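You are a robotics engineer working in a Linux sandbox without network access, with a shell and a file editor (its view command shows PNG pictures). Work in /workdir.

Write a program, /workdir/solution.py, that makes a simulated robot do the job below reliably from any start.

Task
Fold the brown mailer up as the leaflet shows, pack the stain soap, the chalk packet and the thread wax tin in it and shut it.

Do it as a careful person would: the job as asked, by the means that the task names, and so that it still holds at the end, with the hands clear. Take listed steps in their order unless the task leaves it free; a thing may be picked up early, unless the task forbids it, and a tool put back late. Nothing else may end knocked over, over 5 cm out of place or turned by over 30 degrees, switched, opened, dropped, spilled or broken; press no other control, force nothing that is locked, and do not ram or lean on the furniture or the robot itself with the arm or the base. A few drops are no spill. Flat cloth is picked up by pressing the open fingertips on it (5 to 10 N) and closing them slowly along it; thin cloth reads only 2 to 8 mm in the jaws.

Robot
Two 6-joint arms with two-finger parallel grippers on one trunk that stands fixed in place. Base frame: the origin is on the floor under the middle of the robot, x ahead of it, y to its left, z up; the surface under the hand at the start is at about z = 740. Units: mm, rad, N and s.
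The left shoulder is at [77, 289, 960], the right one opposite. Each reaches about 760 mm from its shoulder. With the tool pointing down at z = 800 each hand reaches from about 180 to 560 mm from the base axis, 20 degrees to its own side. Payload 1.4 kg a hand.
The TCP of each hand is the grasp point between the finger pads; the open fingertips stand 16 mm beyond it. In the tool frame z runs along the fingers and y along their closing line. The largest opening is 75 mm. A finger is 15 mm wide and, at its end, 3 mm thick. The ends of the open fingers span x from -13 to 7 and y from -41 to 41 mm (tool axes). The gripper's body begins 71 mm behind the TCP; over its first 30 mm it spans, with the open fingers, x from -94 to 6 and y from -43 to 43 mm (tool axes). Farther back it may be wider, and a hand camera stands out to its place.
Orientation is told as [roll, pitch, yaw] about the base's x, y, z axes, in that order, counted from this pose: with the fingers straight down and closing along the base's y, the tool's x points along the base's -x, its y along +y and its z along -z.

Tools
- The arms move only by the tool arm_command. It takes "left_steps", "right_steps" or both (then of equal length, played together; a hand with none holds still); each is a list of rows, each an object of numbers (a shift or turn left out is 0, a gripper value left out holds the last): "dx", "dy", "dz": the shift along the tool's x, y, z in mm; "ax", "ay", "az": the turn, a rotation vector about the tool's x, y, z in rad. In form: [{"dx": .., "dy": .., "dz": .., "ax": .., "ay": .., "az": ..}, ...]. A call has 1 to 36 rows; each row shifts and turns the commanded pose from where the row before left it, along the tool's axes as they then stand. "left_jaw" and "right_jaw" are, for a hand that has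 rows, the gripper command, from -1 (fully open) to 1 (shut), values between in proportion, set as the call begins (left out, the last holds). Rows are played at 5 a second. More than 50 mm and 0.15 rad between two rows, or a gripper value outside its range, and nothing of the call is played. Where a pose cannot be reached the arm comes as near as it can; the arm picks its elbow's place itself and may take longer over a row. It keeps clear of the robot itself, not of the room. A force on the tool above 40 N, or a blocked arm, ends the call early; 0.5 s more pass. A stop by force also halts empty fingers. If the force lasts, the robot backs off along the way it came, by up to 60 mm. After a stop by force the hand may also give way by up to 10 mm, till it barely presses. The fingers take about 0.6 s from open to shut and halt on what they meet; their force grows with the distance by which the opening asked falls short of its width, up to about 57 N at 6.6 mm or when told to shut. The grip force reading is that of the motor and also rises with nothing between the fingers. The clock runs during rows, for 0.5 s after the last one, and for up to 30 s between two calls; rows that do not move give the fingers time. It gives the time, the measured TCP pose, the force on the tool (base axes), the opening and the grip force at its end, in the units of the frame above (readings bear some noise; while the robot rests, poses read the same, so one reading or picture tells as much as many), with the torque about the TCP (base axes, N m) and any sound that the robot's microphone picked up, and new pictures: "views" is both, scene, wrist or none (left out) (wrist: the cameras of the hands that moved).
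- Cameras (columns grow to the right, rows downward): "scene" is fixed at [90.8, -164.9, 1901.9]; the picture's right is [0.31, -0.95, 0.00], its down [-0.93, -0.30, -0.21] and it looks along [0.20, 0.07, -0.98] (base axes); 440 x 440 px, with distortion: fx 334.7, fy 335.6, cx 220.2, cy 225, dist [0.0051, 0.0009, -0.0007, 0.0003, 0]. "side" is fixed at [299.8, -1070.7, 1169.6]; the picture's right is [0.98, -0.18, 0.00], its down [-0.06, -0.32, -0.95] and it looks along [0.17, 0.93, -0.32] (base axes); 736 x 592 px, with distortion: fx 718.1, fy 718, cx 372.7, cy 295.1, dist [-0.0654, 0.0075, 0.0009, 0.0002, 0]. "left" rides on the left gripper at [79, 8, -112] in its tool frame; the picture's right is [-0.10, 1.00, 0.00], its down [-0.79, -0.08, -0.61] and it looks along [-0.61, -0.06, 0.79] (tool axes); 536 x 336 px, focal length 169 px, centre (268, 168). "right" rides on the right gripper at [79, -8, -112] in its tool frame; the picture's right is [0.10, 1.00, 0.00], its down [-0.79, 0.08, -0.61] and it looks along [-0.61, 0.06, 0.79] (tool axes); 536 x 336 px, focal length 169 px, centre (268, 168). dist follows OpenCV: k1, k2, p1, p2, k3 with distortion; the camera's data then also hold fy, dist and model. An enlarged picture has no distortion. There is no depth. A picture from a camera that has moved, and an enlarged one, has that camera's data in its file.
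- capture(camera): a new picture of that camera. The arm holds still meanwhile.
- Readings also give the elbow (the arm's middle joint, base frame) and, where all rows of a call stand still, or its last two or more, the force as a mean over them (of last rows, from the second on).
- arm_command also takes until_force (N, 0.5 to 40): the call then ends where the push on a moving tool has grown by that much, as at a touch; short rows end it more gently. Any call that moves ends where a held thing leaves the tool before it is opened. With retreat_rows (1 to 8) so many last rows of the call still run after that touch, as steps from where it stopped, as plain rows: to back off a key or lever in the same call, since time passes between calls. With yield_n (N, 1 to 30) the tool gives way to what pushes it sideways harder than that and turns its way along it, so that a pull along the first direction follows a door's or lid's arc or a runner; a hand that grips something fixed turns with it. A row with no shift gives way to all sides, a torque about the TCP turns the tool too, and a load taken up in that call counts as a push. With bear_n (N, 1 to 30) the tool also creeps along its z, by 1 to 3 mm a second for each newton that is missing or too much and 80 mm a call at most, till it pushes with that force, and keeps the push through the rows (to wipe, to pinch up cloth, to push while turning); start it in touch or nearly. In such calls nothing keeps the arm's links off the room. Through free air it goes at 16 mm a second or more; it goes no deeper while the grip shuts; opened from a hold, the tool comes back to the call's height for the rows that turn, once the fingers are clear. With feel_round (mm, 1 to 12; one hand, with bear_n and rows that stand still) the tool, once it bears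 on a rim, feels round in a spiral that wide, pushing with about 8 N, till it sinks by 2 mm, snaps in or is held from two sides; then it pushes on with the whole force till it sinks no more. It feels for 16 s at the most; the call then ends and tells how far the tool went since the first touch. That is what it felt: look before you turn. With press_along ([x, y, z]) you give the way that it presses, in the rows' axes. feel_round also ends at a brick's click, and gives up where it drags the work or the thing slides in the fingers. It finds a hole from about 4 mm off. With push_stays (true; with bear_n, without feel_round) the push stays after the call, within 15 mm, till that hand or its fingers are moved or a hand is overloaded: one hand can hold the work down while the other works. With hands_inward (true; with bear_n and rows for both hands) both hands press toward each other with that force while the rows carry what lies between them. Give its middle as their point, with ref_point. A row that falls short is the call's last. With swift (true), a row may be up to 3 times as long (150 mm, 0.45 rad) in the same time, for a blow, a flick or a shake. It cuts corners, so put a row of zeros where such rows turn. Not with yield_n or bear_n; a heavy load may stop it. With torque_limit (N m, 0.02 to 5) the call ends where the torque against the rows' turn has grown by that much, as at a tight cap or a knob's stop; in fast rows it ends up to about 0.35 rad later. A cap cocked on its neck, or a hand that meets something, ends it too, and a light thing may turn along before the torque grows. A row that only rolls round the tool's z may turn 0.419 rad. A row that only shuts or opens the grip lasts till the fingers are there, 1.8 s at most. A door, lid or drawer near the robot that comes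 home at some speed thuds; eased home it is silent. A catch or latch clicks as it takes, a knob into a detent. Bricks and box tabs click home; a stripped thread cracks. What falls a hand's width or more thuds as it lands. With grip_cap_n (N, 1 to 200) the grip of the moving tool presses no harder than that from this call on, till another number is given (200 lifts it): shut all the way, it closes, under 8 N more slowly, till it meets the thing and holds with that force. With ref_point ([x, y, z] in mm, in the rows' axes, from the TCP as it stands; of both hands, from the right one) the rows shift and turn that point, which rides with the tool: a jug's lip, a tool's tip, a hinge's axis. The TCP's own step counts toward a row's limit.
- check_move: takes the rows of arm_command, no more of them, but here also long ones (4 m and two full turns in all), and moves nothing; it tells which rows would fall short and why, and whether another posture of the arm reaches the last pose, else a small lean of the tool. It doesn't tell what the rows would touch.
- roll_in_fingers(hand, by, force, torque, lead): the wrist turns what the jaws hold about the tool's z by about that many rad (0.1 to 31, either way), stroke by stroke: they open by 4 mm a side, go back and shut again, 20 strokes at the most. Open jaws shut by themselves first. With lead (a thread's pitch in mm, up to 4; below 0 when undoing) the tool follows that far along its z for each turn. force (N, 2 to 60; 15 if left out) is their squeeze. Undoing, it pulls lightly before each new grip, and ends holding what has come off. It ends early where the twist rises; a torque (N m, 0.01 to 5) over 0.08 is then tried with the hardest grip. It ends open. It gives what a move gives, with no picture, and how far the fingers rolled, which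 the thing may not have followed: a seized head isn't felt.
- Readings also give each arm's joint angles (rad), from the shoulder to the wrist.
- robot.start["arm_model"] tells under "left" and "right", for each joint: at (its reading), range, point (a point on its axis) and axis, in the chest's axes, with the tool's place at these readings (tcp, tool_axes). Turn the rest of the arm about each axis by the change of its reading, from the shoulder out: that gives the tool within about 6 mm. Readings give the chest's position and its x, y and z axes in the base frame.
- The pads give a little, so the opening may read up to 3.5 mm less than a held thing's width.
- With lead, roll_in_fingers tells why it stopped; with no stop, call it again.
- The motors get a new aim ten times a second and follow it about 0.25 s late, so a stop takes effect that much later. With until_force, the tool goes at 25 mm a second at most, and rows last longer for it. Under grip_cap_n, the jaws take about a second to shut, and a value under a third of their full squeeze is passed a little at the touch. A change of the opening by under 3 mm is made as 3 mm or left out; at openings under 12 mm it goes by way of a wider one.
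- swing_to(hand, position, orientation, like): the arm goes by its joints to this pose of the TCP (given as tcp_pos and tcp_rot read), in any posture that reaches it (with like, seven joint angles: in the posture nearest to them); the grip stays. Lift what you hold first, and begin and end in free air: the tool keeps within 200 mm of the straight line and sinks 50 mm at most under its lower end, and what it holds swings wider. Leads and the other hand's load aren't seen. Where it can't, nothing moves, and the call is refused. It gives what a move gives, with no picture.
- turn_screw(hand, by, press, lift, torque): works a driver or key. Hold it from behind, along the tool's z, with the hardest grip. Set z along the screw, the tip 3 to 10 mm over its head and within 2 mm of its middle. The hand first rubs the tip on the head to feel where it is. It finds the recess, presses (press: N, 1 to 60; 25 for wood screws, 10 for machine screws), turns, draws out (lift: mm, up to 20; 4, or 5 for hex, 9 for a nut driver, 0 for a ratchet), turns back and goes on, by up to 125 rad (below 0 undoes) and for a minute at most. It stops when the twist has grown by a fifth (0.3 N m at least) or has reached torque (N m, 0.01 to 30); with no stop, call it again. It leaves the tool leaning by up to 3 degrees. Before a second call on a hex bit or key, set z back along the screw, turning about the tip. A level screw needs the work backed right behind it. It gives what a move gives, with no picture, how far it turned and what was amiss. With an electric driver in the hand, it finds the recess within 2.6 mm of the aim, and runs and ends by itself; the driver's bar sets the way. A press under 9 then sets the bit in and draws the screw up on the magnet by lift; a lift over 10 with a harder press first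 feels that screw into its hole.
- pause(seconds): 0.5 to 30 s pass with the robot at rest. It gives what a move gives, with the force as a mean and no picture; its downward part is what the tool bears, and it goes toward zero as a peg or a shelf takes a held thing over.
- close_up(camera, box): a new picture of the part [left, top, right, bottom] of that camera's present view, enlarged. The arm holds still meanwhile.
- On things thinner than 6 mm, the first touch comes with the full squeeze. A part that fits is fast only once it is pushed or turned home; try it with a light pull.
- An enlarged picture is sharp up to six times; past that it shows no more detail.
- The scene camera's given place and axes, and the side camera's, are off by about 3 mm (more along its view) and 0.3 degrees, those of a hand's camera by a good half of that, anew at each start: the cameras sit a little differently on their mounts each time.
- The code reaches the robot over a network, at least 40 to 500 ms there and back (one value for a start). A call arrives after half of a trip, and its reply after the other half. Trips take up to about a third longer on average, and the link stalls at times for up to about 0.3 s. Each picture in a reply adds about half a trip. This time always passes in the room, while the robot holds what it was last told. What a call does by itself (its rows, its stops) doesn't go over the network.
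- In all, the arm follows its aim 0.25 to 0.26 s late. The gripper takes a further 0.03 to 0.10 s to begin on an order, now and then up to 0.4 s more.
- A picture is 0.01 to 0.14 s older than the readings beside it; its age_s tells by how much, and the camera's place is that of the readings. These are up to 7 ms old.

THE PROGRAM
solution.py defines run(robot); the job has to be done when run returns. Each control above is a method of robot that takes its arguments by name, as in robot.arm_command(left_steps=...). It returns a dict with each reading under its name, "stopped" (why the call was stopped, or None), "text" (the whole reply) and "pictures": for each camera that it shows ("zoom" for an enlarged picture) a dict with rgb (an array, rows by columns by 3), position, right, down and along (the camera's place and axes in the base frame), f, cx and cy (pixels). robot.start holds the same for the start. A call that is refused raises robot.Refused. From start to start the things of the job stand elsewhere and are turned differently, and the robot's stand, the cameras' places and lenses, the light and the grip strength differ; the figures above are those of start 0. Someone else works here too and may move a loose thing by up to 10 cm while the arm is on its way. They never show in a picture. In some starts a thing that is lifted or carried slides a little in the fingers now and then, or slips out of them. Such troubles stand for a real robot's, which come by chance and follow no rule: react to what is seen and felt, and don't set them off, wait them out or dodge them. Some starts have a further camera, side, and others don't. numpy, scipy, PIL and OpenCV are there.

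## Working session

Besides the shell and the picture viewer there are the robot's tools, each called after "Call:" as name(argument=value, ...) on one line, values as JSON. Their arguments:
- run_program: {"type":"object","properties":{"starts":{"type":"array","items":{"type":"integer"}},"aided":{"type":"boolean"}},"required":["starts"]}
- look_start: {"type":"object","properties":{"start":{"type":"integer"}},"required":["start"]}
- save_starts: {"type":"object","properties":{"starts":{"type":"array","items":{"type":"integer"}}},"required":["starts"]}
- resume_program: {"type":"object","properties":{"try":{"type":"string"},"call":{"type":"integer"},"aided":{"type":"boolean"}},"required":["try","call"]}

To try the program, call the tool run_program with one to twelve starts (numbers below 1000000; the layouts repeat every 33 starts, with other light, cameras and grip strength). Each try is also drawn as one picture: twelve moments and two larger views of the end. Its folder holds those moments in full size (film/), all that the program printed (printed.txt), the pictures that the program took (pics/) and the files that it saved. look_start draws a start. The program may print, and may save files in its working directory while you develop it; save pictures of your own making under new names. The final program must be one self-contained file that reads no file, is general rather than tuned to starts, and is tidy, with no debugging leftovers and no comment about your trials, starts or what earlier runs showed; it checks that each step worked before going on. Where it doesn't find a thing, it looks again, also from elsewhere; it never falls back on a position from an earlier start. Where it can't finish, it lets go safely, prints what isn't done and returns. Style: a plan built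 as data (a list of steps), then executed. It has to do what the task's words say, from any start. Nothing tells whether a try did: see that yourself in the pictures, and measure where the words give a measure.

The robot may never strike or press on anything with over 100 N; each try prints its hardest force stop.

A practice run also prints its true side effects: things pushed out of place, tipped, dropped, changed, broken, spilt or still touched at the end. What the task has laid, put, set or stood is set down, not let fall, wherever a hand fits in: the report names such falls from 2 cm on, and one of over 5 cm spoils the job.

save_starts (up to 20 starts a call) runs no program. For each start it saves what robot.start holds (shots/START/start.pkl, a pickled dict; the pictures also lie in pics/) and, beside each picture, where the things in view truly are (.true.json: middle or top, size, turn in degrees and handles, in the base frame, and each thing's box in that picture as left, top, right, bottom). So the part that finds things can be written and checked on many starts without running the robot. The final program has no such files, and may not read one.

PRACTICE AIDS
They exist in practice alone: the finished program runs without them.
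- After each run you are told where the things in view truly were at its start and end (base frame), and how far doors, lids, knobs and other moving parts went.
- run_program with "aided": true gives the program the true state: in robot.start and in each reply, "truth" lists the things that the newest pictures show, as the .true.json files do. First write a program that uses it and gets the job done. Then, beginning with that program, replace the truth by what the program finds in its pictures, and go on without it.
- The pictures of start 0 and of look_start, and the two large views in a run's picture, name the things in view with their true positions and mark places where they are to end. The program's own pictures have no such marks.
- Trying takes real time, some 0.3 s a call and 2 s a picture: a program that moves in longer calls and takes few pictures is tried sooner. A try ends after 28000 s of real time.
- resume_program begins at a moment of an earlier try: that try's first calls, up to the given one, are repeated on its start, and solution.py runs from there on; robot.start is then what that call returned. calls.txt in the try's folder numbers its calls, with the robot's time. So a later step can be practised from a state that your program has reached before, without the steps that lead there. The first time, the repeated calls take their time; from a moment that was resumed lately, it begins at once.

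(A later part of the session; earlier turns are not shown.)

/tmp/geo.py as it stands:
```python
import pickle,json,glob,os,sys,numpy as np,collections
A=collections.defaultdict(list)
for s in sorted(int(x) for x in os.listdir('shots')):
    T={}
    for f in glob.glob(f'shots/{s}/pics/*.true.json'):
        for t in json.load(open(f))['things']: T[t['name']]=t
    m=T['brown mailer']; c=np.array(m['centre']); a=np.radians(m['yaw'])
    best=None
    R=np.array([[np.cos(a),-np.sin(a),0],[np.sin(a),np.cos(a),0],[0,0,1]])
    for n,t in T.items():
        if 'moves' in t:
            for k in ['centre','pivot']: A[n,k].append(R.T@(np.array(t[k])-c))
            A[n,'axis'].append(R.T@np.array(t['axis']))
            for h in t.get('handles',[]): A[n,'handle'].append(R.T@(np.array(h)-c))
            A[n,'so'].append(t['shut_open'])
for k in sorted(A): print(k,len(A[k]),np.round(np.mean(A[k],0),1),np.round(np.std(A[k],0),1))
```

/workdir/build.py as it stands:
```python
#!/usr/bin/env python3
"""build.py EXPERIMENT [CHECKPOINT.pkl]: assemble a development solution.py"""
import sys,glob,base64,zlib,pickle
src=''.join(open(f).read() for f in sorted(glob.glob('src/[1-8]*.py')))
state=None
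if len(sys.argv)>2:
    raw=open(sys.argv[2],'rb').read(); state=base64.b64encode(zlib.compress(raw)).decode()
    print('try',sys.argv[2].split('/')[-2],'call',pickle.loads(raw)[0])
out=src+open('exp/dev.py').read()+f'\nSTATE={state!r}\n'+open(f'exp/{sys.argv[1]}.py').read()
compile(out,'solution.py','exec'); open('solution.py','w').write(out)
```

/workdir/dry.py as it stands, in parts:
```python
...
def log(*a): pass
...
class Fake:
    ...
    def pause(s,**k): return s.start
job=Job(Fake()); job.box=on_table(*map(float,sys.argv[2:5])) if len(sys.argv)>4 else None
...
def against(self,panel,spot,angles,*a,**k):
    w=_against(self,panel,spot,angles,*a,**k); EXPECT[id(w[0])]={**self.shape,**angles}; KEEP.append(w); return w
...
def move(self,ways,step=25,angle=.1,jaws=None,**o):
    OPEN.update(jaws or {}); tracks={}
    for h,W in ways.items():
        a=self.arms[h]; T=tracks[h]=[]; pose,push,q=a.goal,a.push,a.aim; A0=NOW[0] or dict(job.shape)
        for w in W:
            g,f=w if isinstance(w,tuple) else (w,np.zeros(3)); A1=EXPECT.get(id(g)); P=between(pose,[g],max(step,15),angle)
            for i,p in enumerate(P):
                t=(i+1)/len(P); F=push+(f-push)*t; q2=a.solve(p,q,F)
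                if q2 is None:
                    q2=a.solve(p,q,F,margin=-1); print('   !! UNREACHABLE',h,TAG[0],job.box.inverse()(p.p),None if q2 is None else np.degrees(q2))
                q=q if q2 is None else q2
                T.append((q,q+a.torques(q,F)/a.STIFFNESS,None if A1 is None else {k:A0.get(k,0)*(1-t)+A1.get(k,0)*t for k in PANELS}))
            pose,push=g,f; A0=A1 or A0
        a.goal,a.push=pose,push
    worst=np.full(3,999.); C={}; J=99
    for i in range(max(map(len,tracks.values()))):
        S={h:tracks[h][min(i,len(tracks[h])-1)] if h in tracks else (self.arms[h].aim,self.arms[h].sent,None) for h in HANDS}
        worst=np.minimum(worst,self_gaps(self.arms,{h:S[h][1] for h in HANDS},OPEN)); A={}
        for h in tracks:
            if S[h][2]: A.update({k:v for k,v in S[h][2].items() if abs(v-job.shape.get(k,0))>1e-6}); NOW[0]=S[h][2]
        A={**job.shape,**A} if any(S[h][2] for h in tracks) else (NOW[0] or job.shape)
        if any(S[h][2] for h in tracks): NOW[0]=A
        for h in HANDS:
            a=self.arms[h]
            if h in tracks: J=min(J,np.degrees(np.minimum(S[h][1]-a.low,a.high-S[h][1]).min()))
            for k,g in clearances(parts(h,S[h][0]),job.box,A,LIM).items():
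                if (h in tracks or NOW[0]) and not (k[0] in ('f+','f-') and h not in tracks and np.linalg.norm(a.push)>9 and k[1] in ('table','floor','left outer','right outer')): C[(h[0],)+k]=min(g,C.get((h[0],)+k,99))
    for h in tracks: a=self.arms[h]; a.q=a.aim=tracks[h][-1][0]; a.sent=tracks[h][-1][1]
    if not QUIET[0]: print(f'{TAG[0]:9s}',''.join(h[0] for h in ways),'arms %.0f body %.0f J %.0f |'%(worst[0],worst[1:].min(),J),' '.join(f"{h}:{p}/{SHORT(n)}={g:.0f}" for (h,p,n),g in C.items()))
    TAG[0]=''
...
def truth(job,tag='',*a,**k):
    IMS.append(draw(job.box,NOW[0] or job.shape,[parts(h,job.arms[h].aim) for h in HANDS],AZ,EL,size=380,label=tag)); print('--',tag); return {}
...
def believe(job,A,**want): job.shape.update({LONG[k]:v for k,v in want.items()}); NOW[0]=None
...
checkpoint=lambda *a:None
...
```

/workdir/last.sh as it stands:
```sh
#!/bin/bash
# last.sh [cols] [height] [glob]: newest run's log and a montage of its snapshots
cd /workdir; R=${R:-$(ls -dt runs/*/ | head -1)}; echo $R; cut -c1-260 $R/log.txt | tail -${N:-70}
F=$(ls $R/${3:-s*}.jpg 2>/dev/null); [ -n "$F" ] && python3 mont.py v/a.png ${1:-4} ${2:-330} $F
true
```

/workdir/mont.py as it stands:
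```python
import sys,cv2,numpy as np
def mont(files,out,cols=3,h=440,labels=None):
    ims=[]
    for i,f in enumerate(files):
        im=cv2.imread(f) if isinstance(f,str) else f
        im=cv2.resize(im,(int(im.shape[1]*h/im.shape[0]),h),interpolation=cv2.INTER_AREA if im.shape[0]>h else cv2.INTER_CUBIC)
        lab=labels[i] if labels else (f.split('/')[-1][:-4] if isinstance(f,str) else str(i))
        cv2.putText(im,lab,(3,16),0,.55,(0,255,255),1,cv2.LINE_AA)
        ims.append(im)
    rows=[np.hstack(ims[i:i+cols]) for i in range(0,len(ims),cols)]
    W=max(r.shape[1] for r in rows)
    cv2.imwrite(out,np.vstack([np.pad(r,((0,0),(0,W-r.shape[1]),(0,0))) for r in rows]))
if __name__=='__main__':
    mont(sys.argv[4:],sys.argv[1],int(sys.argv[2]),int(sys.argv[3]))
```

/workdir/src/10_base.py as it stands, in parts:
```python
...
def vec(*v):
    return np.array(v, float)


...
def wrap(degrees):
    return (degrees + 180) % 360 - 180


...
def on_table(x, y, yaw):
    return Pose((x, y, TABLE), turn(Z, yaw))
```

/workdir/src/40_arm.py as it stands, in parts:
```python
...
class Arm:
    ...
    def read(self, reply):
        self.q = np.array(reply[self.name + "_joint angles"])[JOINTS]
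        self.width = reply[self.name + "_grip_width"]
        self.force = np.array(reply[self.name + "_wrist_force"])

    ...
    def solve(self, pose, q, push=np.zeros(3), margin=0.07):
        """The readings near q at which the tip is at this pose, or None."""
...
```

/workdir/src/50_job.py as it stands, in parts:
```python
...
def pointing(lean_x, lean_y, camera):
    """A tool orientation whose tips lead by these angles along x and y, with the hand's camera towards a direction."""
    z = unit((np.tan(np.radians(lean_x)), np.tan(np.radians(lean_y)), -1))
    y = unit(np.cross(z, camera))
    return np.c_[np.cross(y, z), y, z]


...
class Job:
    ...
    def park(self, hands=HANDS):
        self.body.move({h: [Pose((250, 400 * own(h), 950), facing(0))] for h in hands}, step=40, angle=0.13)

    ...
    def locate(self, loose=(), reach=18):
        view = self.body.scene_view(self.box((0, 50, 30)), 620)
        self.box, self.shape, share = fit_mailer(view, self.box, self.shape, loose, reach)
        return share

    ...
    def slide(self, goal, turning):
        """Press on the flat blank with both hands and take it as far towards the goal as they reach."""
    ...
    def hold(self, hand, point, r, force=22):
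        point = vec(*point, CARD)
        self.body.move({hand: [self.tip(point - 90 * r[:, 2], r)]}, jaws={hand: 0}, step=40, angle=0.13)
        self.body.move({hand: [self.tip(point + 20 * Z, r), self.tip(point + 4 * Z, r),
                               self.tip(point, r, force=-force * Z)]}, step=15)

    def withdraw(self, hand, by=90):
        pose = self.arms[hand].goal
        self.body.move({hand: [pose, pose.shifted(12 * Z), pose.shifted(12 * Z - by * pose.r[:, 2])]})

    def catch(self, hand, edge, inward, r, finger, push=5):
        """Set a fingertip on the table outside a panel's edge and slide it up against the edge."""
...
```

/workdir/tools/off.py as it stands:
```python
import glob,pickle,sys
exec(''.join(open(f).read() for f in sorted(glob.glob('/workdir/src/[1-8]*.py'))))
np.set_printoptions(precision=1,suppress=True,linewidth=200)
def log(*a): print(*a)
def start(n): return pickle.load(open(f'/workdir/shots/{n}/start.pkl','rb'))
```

```bash
cd /workdir && cat > exp/walls.py <<'E'
def front_wall(job):
    b=job.body;h='right';X0=30
    job.hold('left',(0,35),pointing(25,-20,-X+Y),25)
    finger=vec(0,15,0); r=pointing(0,6,X)
    b.move({h:[job.tip((X0,-145,80),r,finger)]},jaws={h:30},step=40,angle=.13)
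    job.catch(h,(X0,-130.5),Y,r,finger)
    E=lambda a,ac,al,out=0:job.against('front',(X0,-132-out,0),{'front':a},r,finger,ac,al)
    b.move({h:[job.tip((X0,-131,0),r,finger,(0,9,-4))]})
    b.move({h:[E(4,2,9),E(14,3,9),E(30,4,7)]},step=2)
    b.move({h:[E(30,0,0),E(5,0,0,10)]},step=8); believe(job,truth(job,'set',side=False),front=6)
    r=pointing(0,25,X)
    def U(a,F=4.5,pre=3):
        s=8+max(0,min(a,90)-60)/5; k=np.radians(min(a-65,0))
        return job.against('front',(X0,-130.5+s*np.cos(k),s*np.sin(k)),{'front':a},r,finger,F,pre)
    b.move({h:[job.tip((X0,-138,0),r,finger,-2*Z),U(6,0,1),U(8,1.5,5),U(20,4,5),U(35,4.5,3)]},step=3)
    b.move({h:[U(a,4.5,2) for a in range(45,86,10)]},step=8); truth(job,'at85',side=False)
    b.move({h:[U(a,0,0) for a in range(85,30,-10)]},step=10); believe(job,{},front=42)
    job.withdraw('left',30); job.hold('left',(-15,110),pointing(25,-20,-X+Y),18)
    b.move({h:[U(a,4,2.5) for a in range(50,151,10)]},step=8); truth(job,'at150',side=False)
    b.robot.pause(seconds=15)
    b.move({h:[U(a,0,0) for a in range(140,59,-10)]},step=10); believe(job,{},front=83)
    job.withdraw(h); job.withdraw('left'); believe(job,truth(job,'front'))
def back_wall(job):
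    b=job.body;h='left';X0=20
    job.hold('right',(215,0),pointing(0,32,-Y),18)
    finger=vec(0,20,0)
    R=lambda a:pointing(np.interp(a,[0,90],[28,25]),np.interp(a,[0,40,90,140],[-10,-15,-35,-45]),-X)
    b.move({h:[job.tip((X0,335,80),R(0),finger)]},jaws={h:40},step=40,angle=.13)
    job.catch(h,(X0,313),-Y,R(0),finger,4)
    def U(a,F,pre):
        s=np.interp(a,[0,45,65,100],[0,0,14,25]); k=np.radians(min(a-np.interp(a,[0,40,90,140],[80,75,55,45]),0))
        return job.against('tuck',(X0,313-s*np.cos(k),s*np.sin(k)),{'back':a},R(a),finger,F,pre)
    b.move({h:[U(1,.5,4.5),U(5,1,4.5),U(10,1.2,4),U(15,1.3,3.5),U(25,1.3,2.5)]},step=5); truth(job,'b25')
    b.move({h:[U(a,1.3,np.interp(a,[25,60],[2.5,.5])) for a in range(30,91,5)]},step=12); truth(job,'b90')
    b.move({h:[U(a,1.3,.5) for a in range(95,141,5)]},step=12); truth(job,'b140')
    b.robot.pause(seconds=15)
    b.move({h:[U(a,0,0) for a in range(135,69,-5)]},step=20); believe(job,{},back=83)
    job.withdraw(h,50); job.withdraw('right'); believe(job,truth(job,'back'))
def dry(job):
    front_wall(job); back_wall(job); job.park()
def go(job,goal):
    for i in range(4):
        if np.linalg.norm(job.box.p-goal.p)<20 and abs(wrap(goal.yaw-job.box.yaw))<5: break
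        job.slide(goal,wrap(goal.yaw-job.box.yaw)); want=job.box; job.park(); log(job.locate(reach=40),job.box.p,job.box.yaw,'wanted',want.p,want.yaw); truth(job,'slid')
def experiment(job):
    job.edge=180
    go(job,on_table(370,-20,-30))
    checkpoint(job,'slid'); front_wall(job); checkpoint(job,'front'); back_wall(job); job.park(); believe(job,truth(job,'end')); log(job.locate(),job.box.p,job.box.yaw); checkpoint(job,'back')
E
sed -i 's/for (h,p,n),g in C.items()))/for (h,p,n),g in C.items() if not (p in ("f+","f-") and n=="table" and g>-3)))/' dry.py
AZ=-50 ./dry.py walls 370 -20 -30 | cut -c1-200
```

```text
          l arms 365 body 87 J 20 | 
          l arms 340 body 114 J 57 | l:f+/floor=0 l:f-/floor=0
   !! UNREACHABLE right  [  30.  -130.1   81.6] [  35.2    8.4  129.9   35.6   87.5 -114.6]
          r arms 122 body 94 J 3 | 
   !! UNREACHABLE right  [  30.  -127.7   67.8] [  35.5   10.8  130.8   32.2   87.5 -114.4]
   !! UNREACHABLE right  [  30.  -125.3   54.1] [  35.7   13.4  131.6   28.9   87.5 -114.2]
   !! UNREACHABLE right  [  30.  -123.    40.3] [  35.9   16.1  132.2   25.6   87.6 -114. ]
          r arms 80 body 100 J 4 | r:f+/front=7
          r arms 76 body 103 J 4 | r:f+/front=4 r:f-/front=0
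          r arms 70 body 109 J 3 | r:f-/front=0 r:f+/front=0
          r arms 58 body 124 J 2 | r:f+/front=0 r:f-/front=0
          r arms 89 body 76 J 6 | r:f+/front=2 r:f-/front=0
   !! UNREACHABLE right  [  30.  -126.9    8.6] [  35.5   21.5  135.    17.4   87.5 -114.4]
          r arms 86 body 105 J 4 | r:f+/front=2 r:f-/front=3
-- set
   !! UNREACHABLE right  [  30.  -126.3    8. ] [  34.2   19.4  139.7   10.5   85.3 -115.4]
   !! UNREACHABLE right  [  30.  -125.7    7.5] [  32.8   18.   144.3    3.2   82.9 -116.3]
   !! UNREACHABLE right  [  30.  -125.     6.9] [  31.3   17.2  148.6   -4.5   80.4 -117.2]
   !! UNREACHABLE right  [  30.  -124.4    6.3] [  29.7   17.3  152.8  -12.7   77.6 -117.9]
   !! UNREACHABLE right  [  30.  -113.3    6.3] [  31.1   18.5  150.6  -12.1   78.2 -116.6]
   !! UNREACHABLE right  [  30.  -113.1    8.7] [  31.1   17.9  150.5  -11.    78.6 -116.6]
   !! UNREACHABLE right  [  30.  -109.9   22.8] [  31.5   14.3  149.3   -6.8   78.6 -116.2]
   !! UNREACHABLE right  [  30.  -105.9   30.9] [  31.9   12.7  148.    -4.4   78.6 -115.8]
   !! UNREACHABLE right  [  30.  -101.9   38.9] [  32.3   11.3  146.7   -1.9   78.6 -115.4]
          r arms 96 body 65 J 0 | r:f-/front=1 r:f+/front=0
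   !! UNREACHABLE right  [ 30.  -94.4  48.3] [  33.1   10.2  144.5    0.9   78.8 -114.7]
          r arms 34 body 112 J 2 | r:f+/front=0
-- at85
   !! UNREACHABLE right  [ 30.  -94.4  48.3] [  33.1   10.3  144.6    1.5   78.9 -114.7]
   !! UNREACHABLE right  [  30.  -101.9   38.9] [  32.3   11.4  146.8   -1.5   78.6 -115.4]
          r arms 69 body 95 J 3 | r:f+/front=0
          l arms 75 body 95 J 60 | l:f+/floor=0 l:f-/floor=0
          l arms 121 body 95 J 54 | 
          l arms 151 body 95 J 54 | l:f+/back=0 l:f-/back=0
   !! UNREACHABLE right  [ 30.  -96.   45.7] [  33.    10.6  145.1    0.4   78.8 -114.8]
   !! UNREACHABLE right  [ 30.  -90.   52.5] [  33.6   10.   143.4    2.3   79.  -114.3]
          r arms 69 body 105 J 3 | l:f+/back=0 l:f-/back=0 r:f+/front=0
-- at150
          r arms 84 body 110 J 5 | l:f+/back=0 l:f-/back=0 r:f+/front=0
   !! UNREACHABLE right  [ 30.  -89.8  92. ] [  33.6    2.5  139.7   14.2   79.1 -114.2]
   !! UNREACHABLE right  [ 30.  -99.3 112.4] [  32.6   -2.5  138.9   20.1   78.7 -115.2]
   !! UNREACHABLE right  [  30.  -108.9  132.8] [  31.6   -7.1  137.7   26.1   78.3 -116.1]
   !! UNREACHABLE right  [  30.  -118.4  153.2] [  30.5  -11.2  135.9   32.2   77.9 -117.2]
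          r arms 150 body 98 J 1 | l:f+/back=0 l:f-/back=0 r:f+/front=0
          l arms 167 body 98 J 55 | l:f+/back=0 l:f-/back=0
-- front
          r arms 172 body 113 J 6 | 
          r arms 213 body 201 J 58 | r:f+/Rinner=0 r:f-/Rinner=0
          l arms 249 body 217 J 52 | 
          l arms 310 body 250 J 55 | l:f+/tuck=5
          l arms 310 body 250 J 67 | l:f+/tuck=5 l:f+/table=-3 l:f-/tuck=1
          l arms 284 body 250 J 64 | l:f+/tuck=0 l:f+/table=-3 l:f-/tuck=1
          l arms 312 body 250 J 51 | l:f+/tuck=0 l:f-/tuck=1 r:f+/Rinner=0 r:f-/Rinner=0
-- b25
          l arms 158 body 216 J 29 | l:f+/tuck=0 r:f+/Rinner=0 r:f-/Rinner=0
-- b90
          l arms 40 body 107 J 34 | l:f+/tuck=0 r:f+/Rinner=0 r:f-/Rinner=0
-- b140
          l arms 50 body 121 J 29 | l:f+/tuck=0 r:f+/Rinner=0 r:f-/Rinner=0
          l arms 215 body 237 J 15 | l:f+/tuck=0 r:f+/Rinner=0 r:f-/Rinner=0
          r arms 240 body 261 J 55 | r:f+/Rinner=0 r:f-/Rinner=0
-- back
          lr arms 280 body 114 J 13 | 
```

```bash
cd /workdir && sed -i 's/finger=vec(0,15,0); r=pointing(0,6,X)/finger=vec(0,-15,0); r=pointing(-5,6,-X)/; s/r=pointing(0,25,X)/r=pointing(-10,25,-X)/; s/h=.left.;X0=20/h="left";X0=-10/; s/h=.right.;X0=30/h="right";X0=45/' exp/walls.py && python3 - <<'E'
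s=open('/workdir/dry.py').read()
s=s.replace("q2=a.solve(p,q,F,margin=-1); print(","q2=a.solve(p,q,F,margin=-1); bad=bad+1; bad<2 and print(").replace("OPEN.update(jaws or {}); tracks={}","OPEN.update(jaws or {}); tracks={}; bad=0")
open('/workdir/dry.py','w').write(s)
E
AZ=-50 ./dry.py walls 370 -20 -30 | cut -c1-200; ./build.py walls runs/022_start14/ck_cal.pkl
```

```text
          l arms 365 body 87 J 20 | 
          l arms 340 body 114 J 57 | l:f+/floor=0 l:f-/floor=0
          r arms 137 body 101 J 19 | 
          r arms 120 body 115 J 47 | r:f+/front=8 r:f-/front=7
          r arms 123 body 117 J 60 | r:f+/front=0 r:f-/front=4
          r arms 103 body 121 J 60 | r:f+/front=0 r:f-/front=0
          r arms 90 body 137 J 63 | r:f+/front=0 r:f-/front=1
          r arms 121 body 91 J 45 | r:f+/front=0 r:f-/front=1
          r arms 110 body 116 J 52 | r:f-/front=1 r:f+/front=2
-- set
          r arms 117 body 98 J 48 | r:f+/front=1 r:f-/table=-4 r:f-/front=0
          r arms 63 body 125 J 56 | r:f-/front=0
-- at85
          r arms 84 body 114 J 53 | r:f-/front=0
          l arms 87 body 114 J 60 | l:f+/floor=0 l:f-/floor=0
          l arms 142 body 114 J 54 | 
          l arms 164 body 114 J 54 | l:f+/back=0 l:f-/back=0
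          r arms 95 body 120 J 55 | l:f+/back=0 l:f-/back=0 r:f-/front=0
-- at150
          r arms 104 body 125 J 58 | l:f+/back=0 l:f-/back=0 r:f-/front=0
          r arms 160 body 125 J 42 | l:f+/back=0 l:f-/back=0 r:f-/front=0
          l arms 178 body 144 J 55 | l:f+/back=0 l:f-/back=0
-- front
          r arms 227 body 146 J 43 | 
          r arms 213 body 201 J 58 | r:f+/Rinner=0 r:f-/Rinner=0
          l arms 252 body 213 J 55 | 
          l arms 321 body 247 J 58 | l:f+/tuck=5
          l arms 321 body 241 J 67 | l:f+/tuck=5 l:f+/table=-3 l:f-/tuck=1
          l arms 298 body 226 J 64 | l:f+/tuck=0 l:f+/table=-3 l:f-/tuck=1
          l arms 323 body 245 J 53 | l:f+/tuck=0 l:f-/tuck=1 r:f+/Rinner=0 r:f-/Rinner=0
-- b25
          l arms 179 body 195 J 31 | l:f+/tuck=0 r:f+/Rinner=0 r:f-/Rinner=0
-- b90
          l arms 65 body 84 J 37 | l:f+/tuck=0 r:f+/Rinner=0 r:f-/Rinner=0
-- b140
          l arms 71 body 98 J 31 | l:f+/tuck=0 r:f+/Rinner=0 r:f-/Rinner=0
          l arms 236 body 215 J 18 | l:f+/tuck=0 r:f+/Rinner=0 r:f-/Rinner=0
          r arms 261 body 241 J 55 | r:f+/Rinner=0 r:f-/Rinner=0
-- back
          lr arms 299 body 114 J 13 | 
try 022_start14 call 33
```

```bash
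cd /workdir && sed -i 's/finger=vec(0,20,0)/finger=vec(5,20,0)/' exp/walls.py && ./build.py walls runs/022_start14/ck_cal.pkl
```

```text
try 022_start14 call 33
```

Call:
resume_program(try="022_start14", call=33, aided=true)

```text
start 14: the program ran to its end; ended at 249 s after 66 calls; force stops 0; side effects: none; picture: runs/029_start14/film.png
truly, at the start (base frame, mm): brown mailer middle [464.0, -52.0, 741.0], turned 4.0 degrees; stain soap middle [251.0, 278.0, 749.0], turned -108.0 degrees; brown mailer inside top [464.0, -48.0, 743.0], turned 4.0 degrees; chalk packet middle [346.0, 364.0, 748.0], turned -63.0 degrees; thread wax tin middle [315.0, -324.0, 748.0], turned 17.0 degrees; brown mailer left lid wing middle [334.0, 131.0, 741.0], turned to 0.0 degrees (shut 90.0, open 0.0); brown mailer left front ear middle [343.0, -154.0, 741.0], turned to -0.0 degrees (shut 90.0, open 0.0); brown mailer left back ear middle [331.0, 35.0, 741.0], turned to 0.0 degrees (shut 90.0, open 0.0); brown mailer left wall top middle [288.0, -63.0, 741.0], turned to 0.0 degrees (shut 90.0, open 0.0); brown mailer left outer wall middle [326.0, -60.0, 741.0], turned to 0.0 degrees (shut 90.0, open 0.0); brown mailer left inner wall middle [251.0, -65.0, 741.0], turned to 0.0 degrees (shut 90.0, open 0.0); brown mailer lid middle [452.0, 138.0, 741.0], turned to -0.0 degrees (shut 90.0, open 0.0); brown mailer tuck flap middle [446.0, 229.0, 741.0], turned to -0.0 degrees (shut 90.0, open 0.0); brown mailer back wall middle [458.0, 44.0, 741.0], turned to -0.0 degrees (shut 90.0, open 0.0); brown mailer front wall middle [470.0, -147.0, 741.0], turned to 0.0 degrees (shut 90.0, open 0.0); brown mailer right lid wing middle [570.0, 146.0, 741.0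], turned to 0.0 degrees (shut 90.0, open 0.0)
truly, at the end (base frame, mm): brown mailer middle [381.0, -22.0, 742.0], turned -28.0 degrees; stain soap middle [251.0, 278.0, 749.0], turned -108.0 degrees; brown mailer inside top [383.0, -19.0, 743.0], turned -28.0 degrees; chalk packet middle [346.0, 364.0, 748.0], turned -63.0 degrees; thread wax tin middle [315.0, -324.0, 748.0], turned 17.0 degrees; brown mailer left lid wing middle [369.0, 202.0, 742.0], turned to 0.2 degrees (shut 90.0, open 0.0); brown mailer left back ear middle [314.0, 122.0, 742.0], turned to 0.1 degrees (shut 90.0, open 0.0); brown mailer right front ear middle [448.0, -166.0, 742.0], turned to -0.0 degrees (shut 90.0, open 0.0); brown mailer front wall middle [336.0, -106.0, 742.0], turned to 0.0 degrees (shut 90.0, open 0.0); brown mailer tuck flap middle [515.0, 225.0, 742.0], turned to 0.2 degrees (shut 90.0, open 0.0); brown mailer left inner wall middle [194.0, 80.0, 742.0], turned to 0.0 degrees (shut 90.0, open 0.0); brown mailer lid middle [472.0, 145.0, 742.0], turned to 0.0 degrees (shut 90.0, open 0.0); brown mailer left wall top middle [227.0, 62.0, 742.0], turned to -0.0 degrees (shut 90.0, open 0.0); brown mailer left outer wall middle [260.0, 44.0, 742.0], turned to 0.0 degrees (shut 90.0, open 0.0); brown mailer left front ear middle [224.0, -44.0, 742.0], turned to 0.1 degrees (shut 90.0, open 0.0); brown mailer back wall middle [427.0, 62.0, 742.0], turned to -0.0 degrees (shut 90.0, open 0.0)
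truly, parts that move: brown mailer left lid wing turns from 90 (shut) to 0 (open) degrees: 0 at the start, 0 to 0.2 on the way, 0.2 at the end; brown mailer left front ear turns from 90 (shut) to 0 (open) degrees: -0 at the start, -0 to 0.2 on the way, 0.1 at the end; brown mailer left back ear turns from 90 (shut) to 0 (open) degrees: 0 at the start, 0 to 0.1 on the way, 0.1 at the end; brown mailer left wall top turns from 90 (shut) to 0 (open) degrees: 0 at the start, 0 to 0 on the way, -0 at the end; brown mailer left outer wall turns from 90 (shut) to 0 (open) degrees: 0 at the start, 0 to 0 on the way, 0 at the end; brown mailer left inner wall turns from 90 (shut) to 0 (open) degrees: 0 at the start, 0 to 0 on the way, 0 at the end; brown mailer lid turns from 90 (shut) to 0 (open) degrees: -0 at the start, -0 to 0.1 on the way, 0 at the end; brown mailer tuck flap turns from 90 (shut) to 0 (open) degrees: -0 at the start, -0 to 0.2 on the way, 0.2 at the end
```

```bash
cd /workdir && ./last.sh 6 250
```

```text
runs/029_start14/
0.9 [418.3 -46.2 740. ] -17.7 wanted [370. -20. 740.] -30.0
[41] slid:  | ? back,Rbe,Louter,Ltop,Router,Rtop,Rinner,Rwing | ([422.0, -46.0, 741.0], -18.0, 0)
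0.8 [377.1 -21.2 740. ] -28.5 wanted [370. -20. 740.] -30.0
[49] slid:  | ? Rbe,Router,Rtop,Rinner,Rwing | ([380.0, -21.0, 742.0], -29.0, 0)
checkpoint slid at call 49
  land [  45.1 -138.2    0.4] catch [  47.2 -130.6    0.7] felt [-0.4  4.9 -4.5]
[59] set:  | ? Linner,Rtop,Rinner,Rwing,tuck | ([381.0, -21.0, 741.0], -29.0, 0)
[62] at85:  | ? Lfe,Linner,Rinner,Rwing,tuck | ([381.0, -21.0, 741.0], -29.0, 0)
[68] at150:  | ? Lfe,Louter,Ltop,Linner,Rinner | ([381.0, -22.0, 742.0], -29.0, 0)
[74] front:  | ? Lfe,Linner,Router,Rtop,Rinner | ([381.0, -22.0, 742.0], -29.0, 0)
checkpoint front at call 74
  land [-12.6 323.6   0.9] catch [-12.7 316.5   1.3] felt [-0.2 -4.4 -4.6]
[83] b25:  | ? Lfe,Lbe,Louter,Ltop,Linner | ([381.0, -22.0, 742.0], -29.0, 0)
[86] b90:  | ? Lfe,Ltop,Linner,Lwing,tuck | ([381.0, -22.0, 742.0], -29.0, 0)
[89] b140:  | ? Lbe,Linner,lid,Lwing,tuck | ([381.0, -22.0, 742.0], -29.0, 0)
[95] back:  | ? Lfe,Lbe,Louter,Ltop,Linner,tuck | ([381.0, -22.0, 742.0], -28.0, 0)
[98] end:  | ? Rbe,Router,Rtop,Rinner,Rwing | ([381.0, -22.0, 742.0], -28.0, 0)
0.8 [377.9 -22.4 740. ] -28.4
checkpoint back at call 99
```

View /workdir/v/a.png

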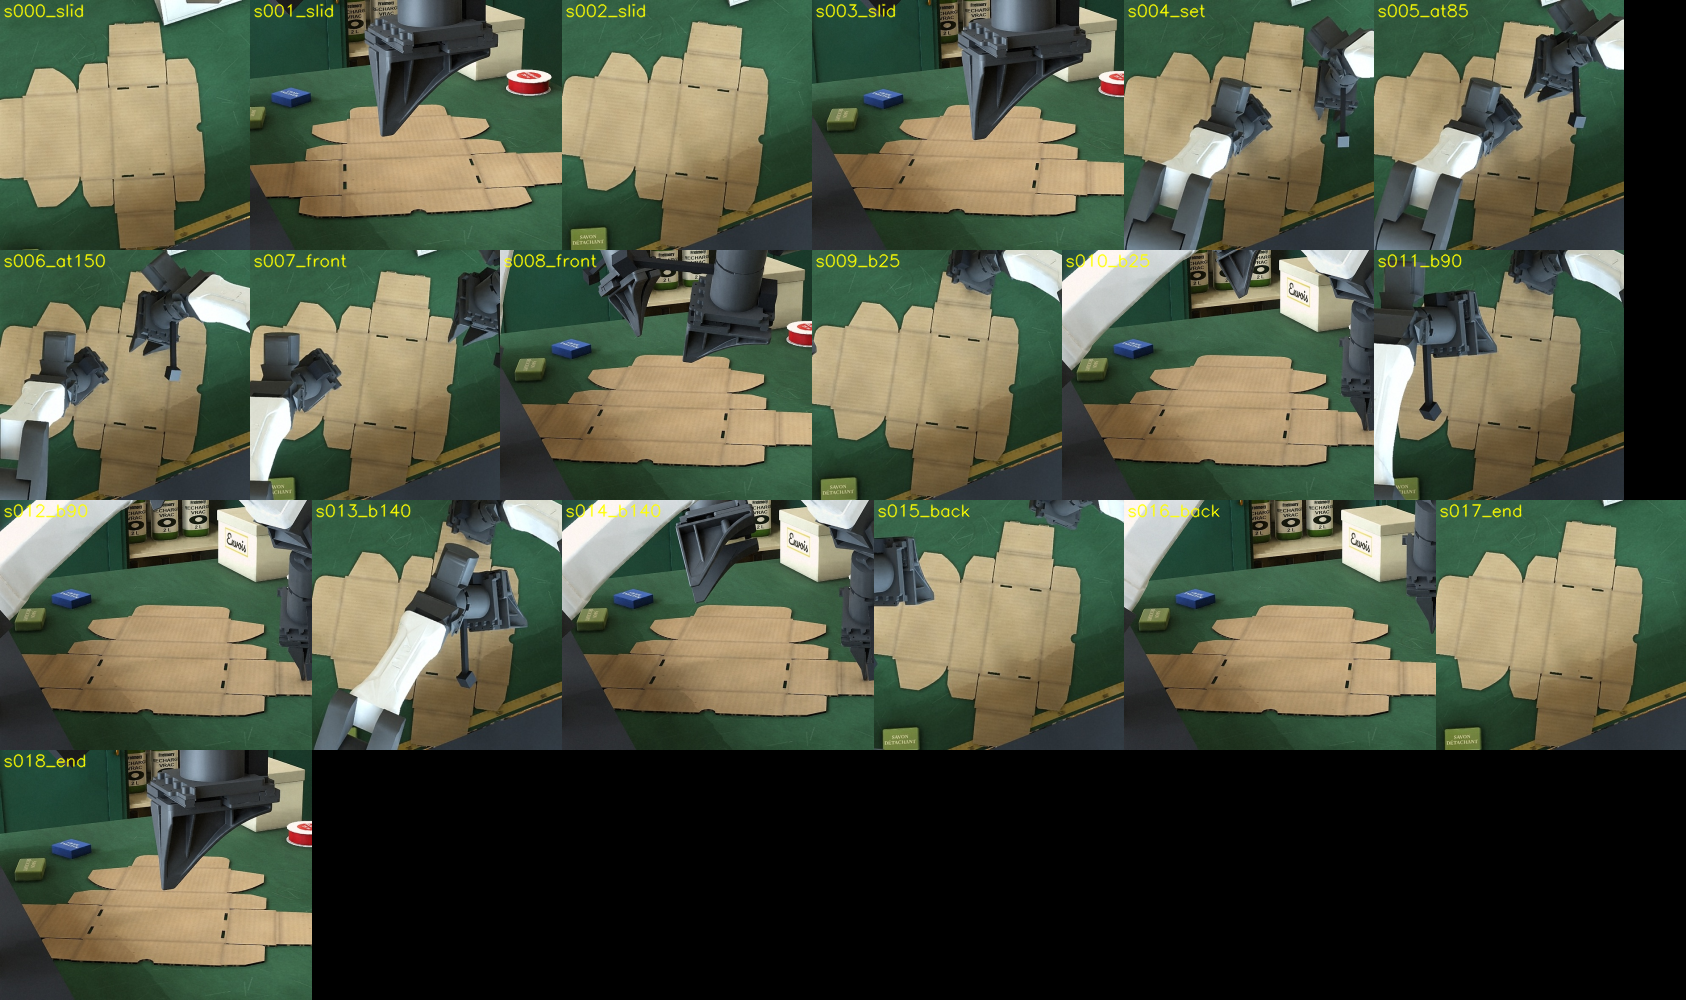

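```bash
cd /workdir && ls && ls runs | tail -5 && cat src/10_base.py src/20_mailer.py
```

```text
build.py
dry.py
exp
last.sh
mont.py
pics
runs
shots
solution.py
src
start0
tools
v
025_start14
026_start14
027_start14
028_start14
029_start14
import cv2
import numpy as np
from scipy.optimize import least_squares

TABLE = 740.0
HANDS = ("left", "right")
X, Y, Z = np.eye(3)


class Failed(Exception):
    """A step could not be done."""


# ---------------------------------------------------------------- geometry

def vec(*v):
    return np.array(v, float)


def unit(v):
    return np.asarray(v, float) / np.linalg.norm(v)


def rot(v):
    """Rotation matrix of a rotation vector."""
    return cv2.Rodrigues(np.asarray(v, float))[0]


def rotvec(m):
    v = vec(m[2, 1] - m[1, 2], m[0, 2] - m[2, 0], m[1, 0] - m[0, 1]) / 2
    s, c = np.linalg.norm(v), (np.trace(m) - 1) / 2
    if c < -0.99:
        return cv2.Rodrigues(m)[0].ravel()
    return v if s < 1e-9 else v / s * np.arctan2(s, c)


def turn(axis, degrees):
    return rot(np.asarray(axis, float) * np.radians(degrees))


def wrap(degrees):
    return (degrees + 180) % 360 - 180


class Pose:
    """A rigid placement: position p and rotation r."""

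    def __init__(self, p=(0, 0, 0), r=np.eye(3)):
        self.p, self.r = np.array(p, float), np.array(r, float)

    def __mul__(self, other):
        return Pose(self.p + self.r @ other.p, self.r @ other.r)

    def __call__(self, points):
        return np.asarray(points, float) @ self.r.T + self.p

    def inverse(self):
        return Pose(-self.r.T @ self.p, self.r.T)

    def shifted(self, by):
        return Pose(self.p + by, self.r)

    def nudged(self, twist):
        return Pose(self.p + twist[:3], rot(twist[3:]) @ self.r)

    def twist_to(self, other):
        return np.r_[other.p - self.p, rotvec(other.r @ self.r.T)]

    @property
    def yaw(self):
        return np.degrees(np.arctan2(self.r[1, 0], self.r[0, 0]))


def hinge(point, axis, degrees):
    r = turn(axis, degrees)
    return Pose(point - r @ point, r)


def on_table(x, y, yaw):
    return Pose((x, y, TABLE), turn(Z, yaw))


# ---------------------------------------------------------------- the mailer
# Its frame lies on the table under the middle of the floor panel: x runs to
# the right side wall, y to the back wall. Outlines are those of the flat blank.

CARD = 3.0


def _mirrored(outline):
    return [(-x, y) for x, y in outline[::-1]]


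def _panels():
    """name -> (parent, point on the crease, axis of folding up, outline)"""
    front = [(0, -119.6), (5.5, -121), (9.7, -125.3), (11, -130.5), (100.2, -130.5), (100.2, -61.5)]
    tuck = [(87.4, 250), (87.4, 291.5), (85.8, 299.6), (80.6, 307), (73.8, 311.4), (65.7, 313)]
    ear = [(100.2, 64.9), (153.5, 64.9), (157.4, 68.7), (157.4, 112.7), (132, 126.5), (100.2, 128.3)]
    panels = {
        "floor": (None, None, None, [(103.3, -61.5), (103.3, 61.5), (-103.3, 61.5), (-103.3, -61.5)]),
        "front": ("floor", (0, -61.5), -X, front + _mirrored(front[1:])),
        "back": ("floor", (0, 61.5), X, [(100.2, 61.5), (100.2, 130.6), (-100.2, 130.6), (-100.2, 61.5)]),
        "lid": ("back", (0, 130.6), X, [(92.6, 130.6), (92.6, 250), (-92.6, 250), (-92.6, 130.6)]),
        "tuck": ("lid", (0, 250), X, tuck + _mirrored(tuck)),
    }
    sided = {
        "front ear": ("front", 100, [(x, -y) for x, y in ear[::-1]]),
        "back ear": ("back", 100, ear),
        "wing": ("lid", 92.3, [(92.6, 133.7), (101, 134.8), (111, 138.3), (121, 145), (133, 157),
                               (143, 169.4), (151.9, 183.8), (151.9, 222.4), (92.6, 243.8)]),
        "outer": ("floor", 103.3, [(103.3, -62.8), (172.4, -62.8), (172.4, 62.8), (103.3, 62.8)]),
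        "top": ("{} outer", 172.4, [(172.4, -59), (179.2, -58.8), (179.2, 58.8), (172.4, 59)]),
        "inner": ("{} top", 179.2, [(179.2, -58.8), (246, -55.7), (246, -44.3), (249, -42), (249, -22.5),
                                    (246, -20.2), (246, 20.2), (249, 22.5), (249, 42), (246, 44.3),
                                    (246, 55.7), (179.2, 58.8)]),
    }
    for side, sign in (("left", -1), ("right", 1)):
        for name, (parent, x, outline) in sided.items():
            panels[f"{side} {name}"] = (parent.format(side), (sign * x, 0), -sign * Y,
                                        outline if sign > 0 else _mirrored(outline))
    return panels


PANELS = _panels()


def panel_poses(base, angles):
    """Where each panel's part of the flat blank lies with the creases at these angles."""
    poses = {"floor": base}
    for name, (parent, point, axis, _) in PANELS.items():
        if parent:
            poses[name] = poses[parent] * hinge(vec(*point, CARD / 2), axis, angles.get(name, 0))
    return poses


def rim_samples(outline, spacing):
    """Points along a counter-clockwise outline, with their outward normals."""
    points, normals = [], []
    for a, b in zip(outline, outline[1:] + outline[:1]):
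        a, b = vec(*a, 0), vec(*b, 0)
        length = np.linalg.norm(b - a)
        if length > 6:
            n = max(1, int(length / spacing))
            along = (b - a) / length
            points += [a + along * (1.5 + (length - 3) * (i + 0.5) / n) for i in range(n)]
            normals += [np.cross(along, Z)] * n
    return np.array(points).reshape(-1, 3), np.array(normals).reshape(-1, 3)


def _blank_rim():
    polygons = [np.array(p[3], np.float32) for p in PANELS.values()]
    samples = [rim_samples(p[3], 4) for p in PANELS.values()]
    points, normals = (np.concatenate(s) for s in zip(*samples))
    free = [all(cv2.pointPolygonTest(g, tuple(p[:2]), False) < 0 for g in polygons)
            for p in points + 5 * normals]
    return points[free] + CARD * Z, normals[free]


BLANK_RIM = _blank_rim()
```

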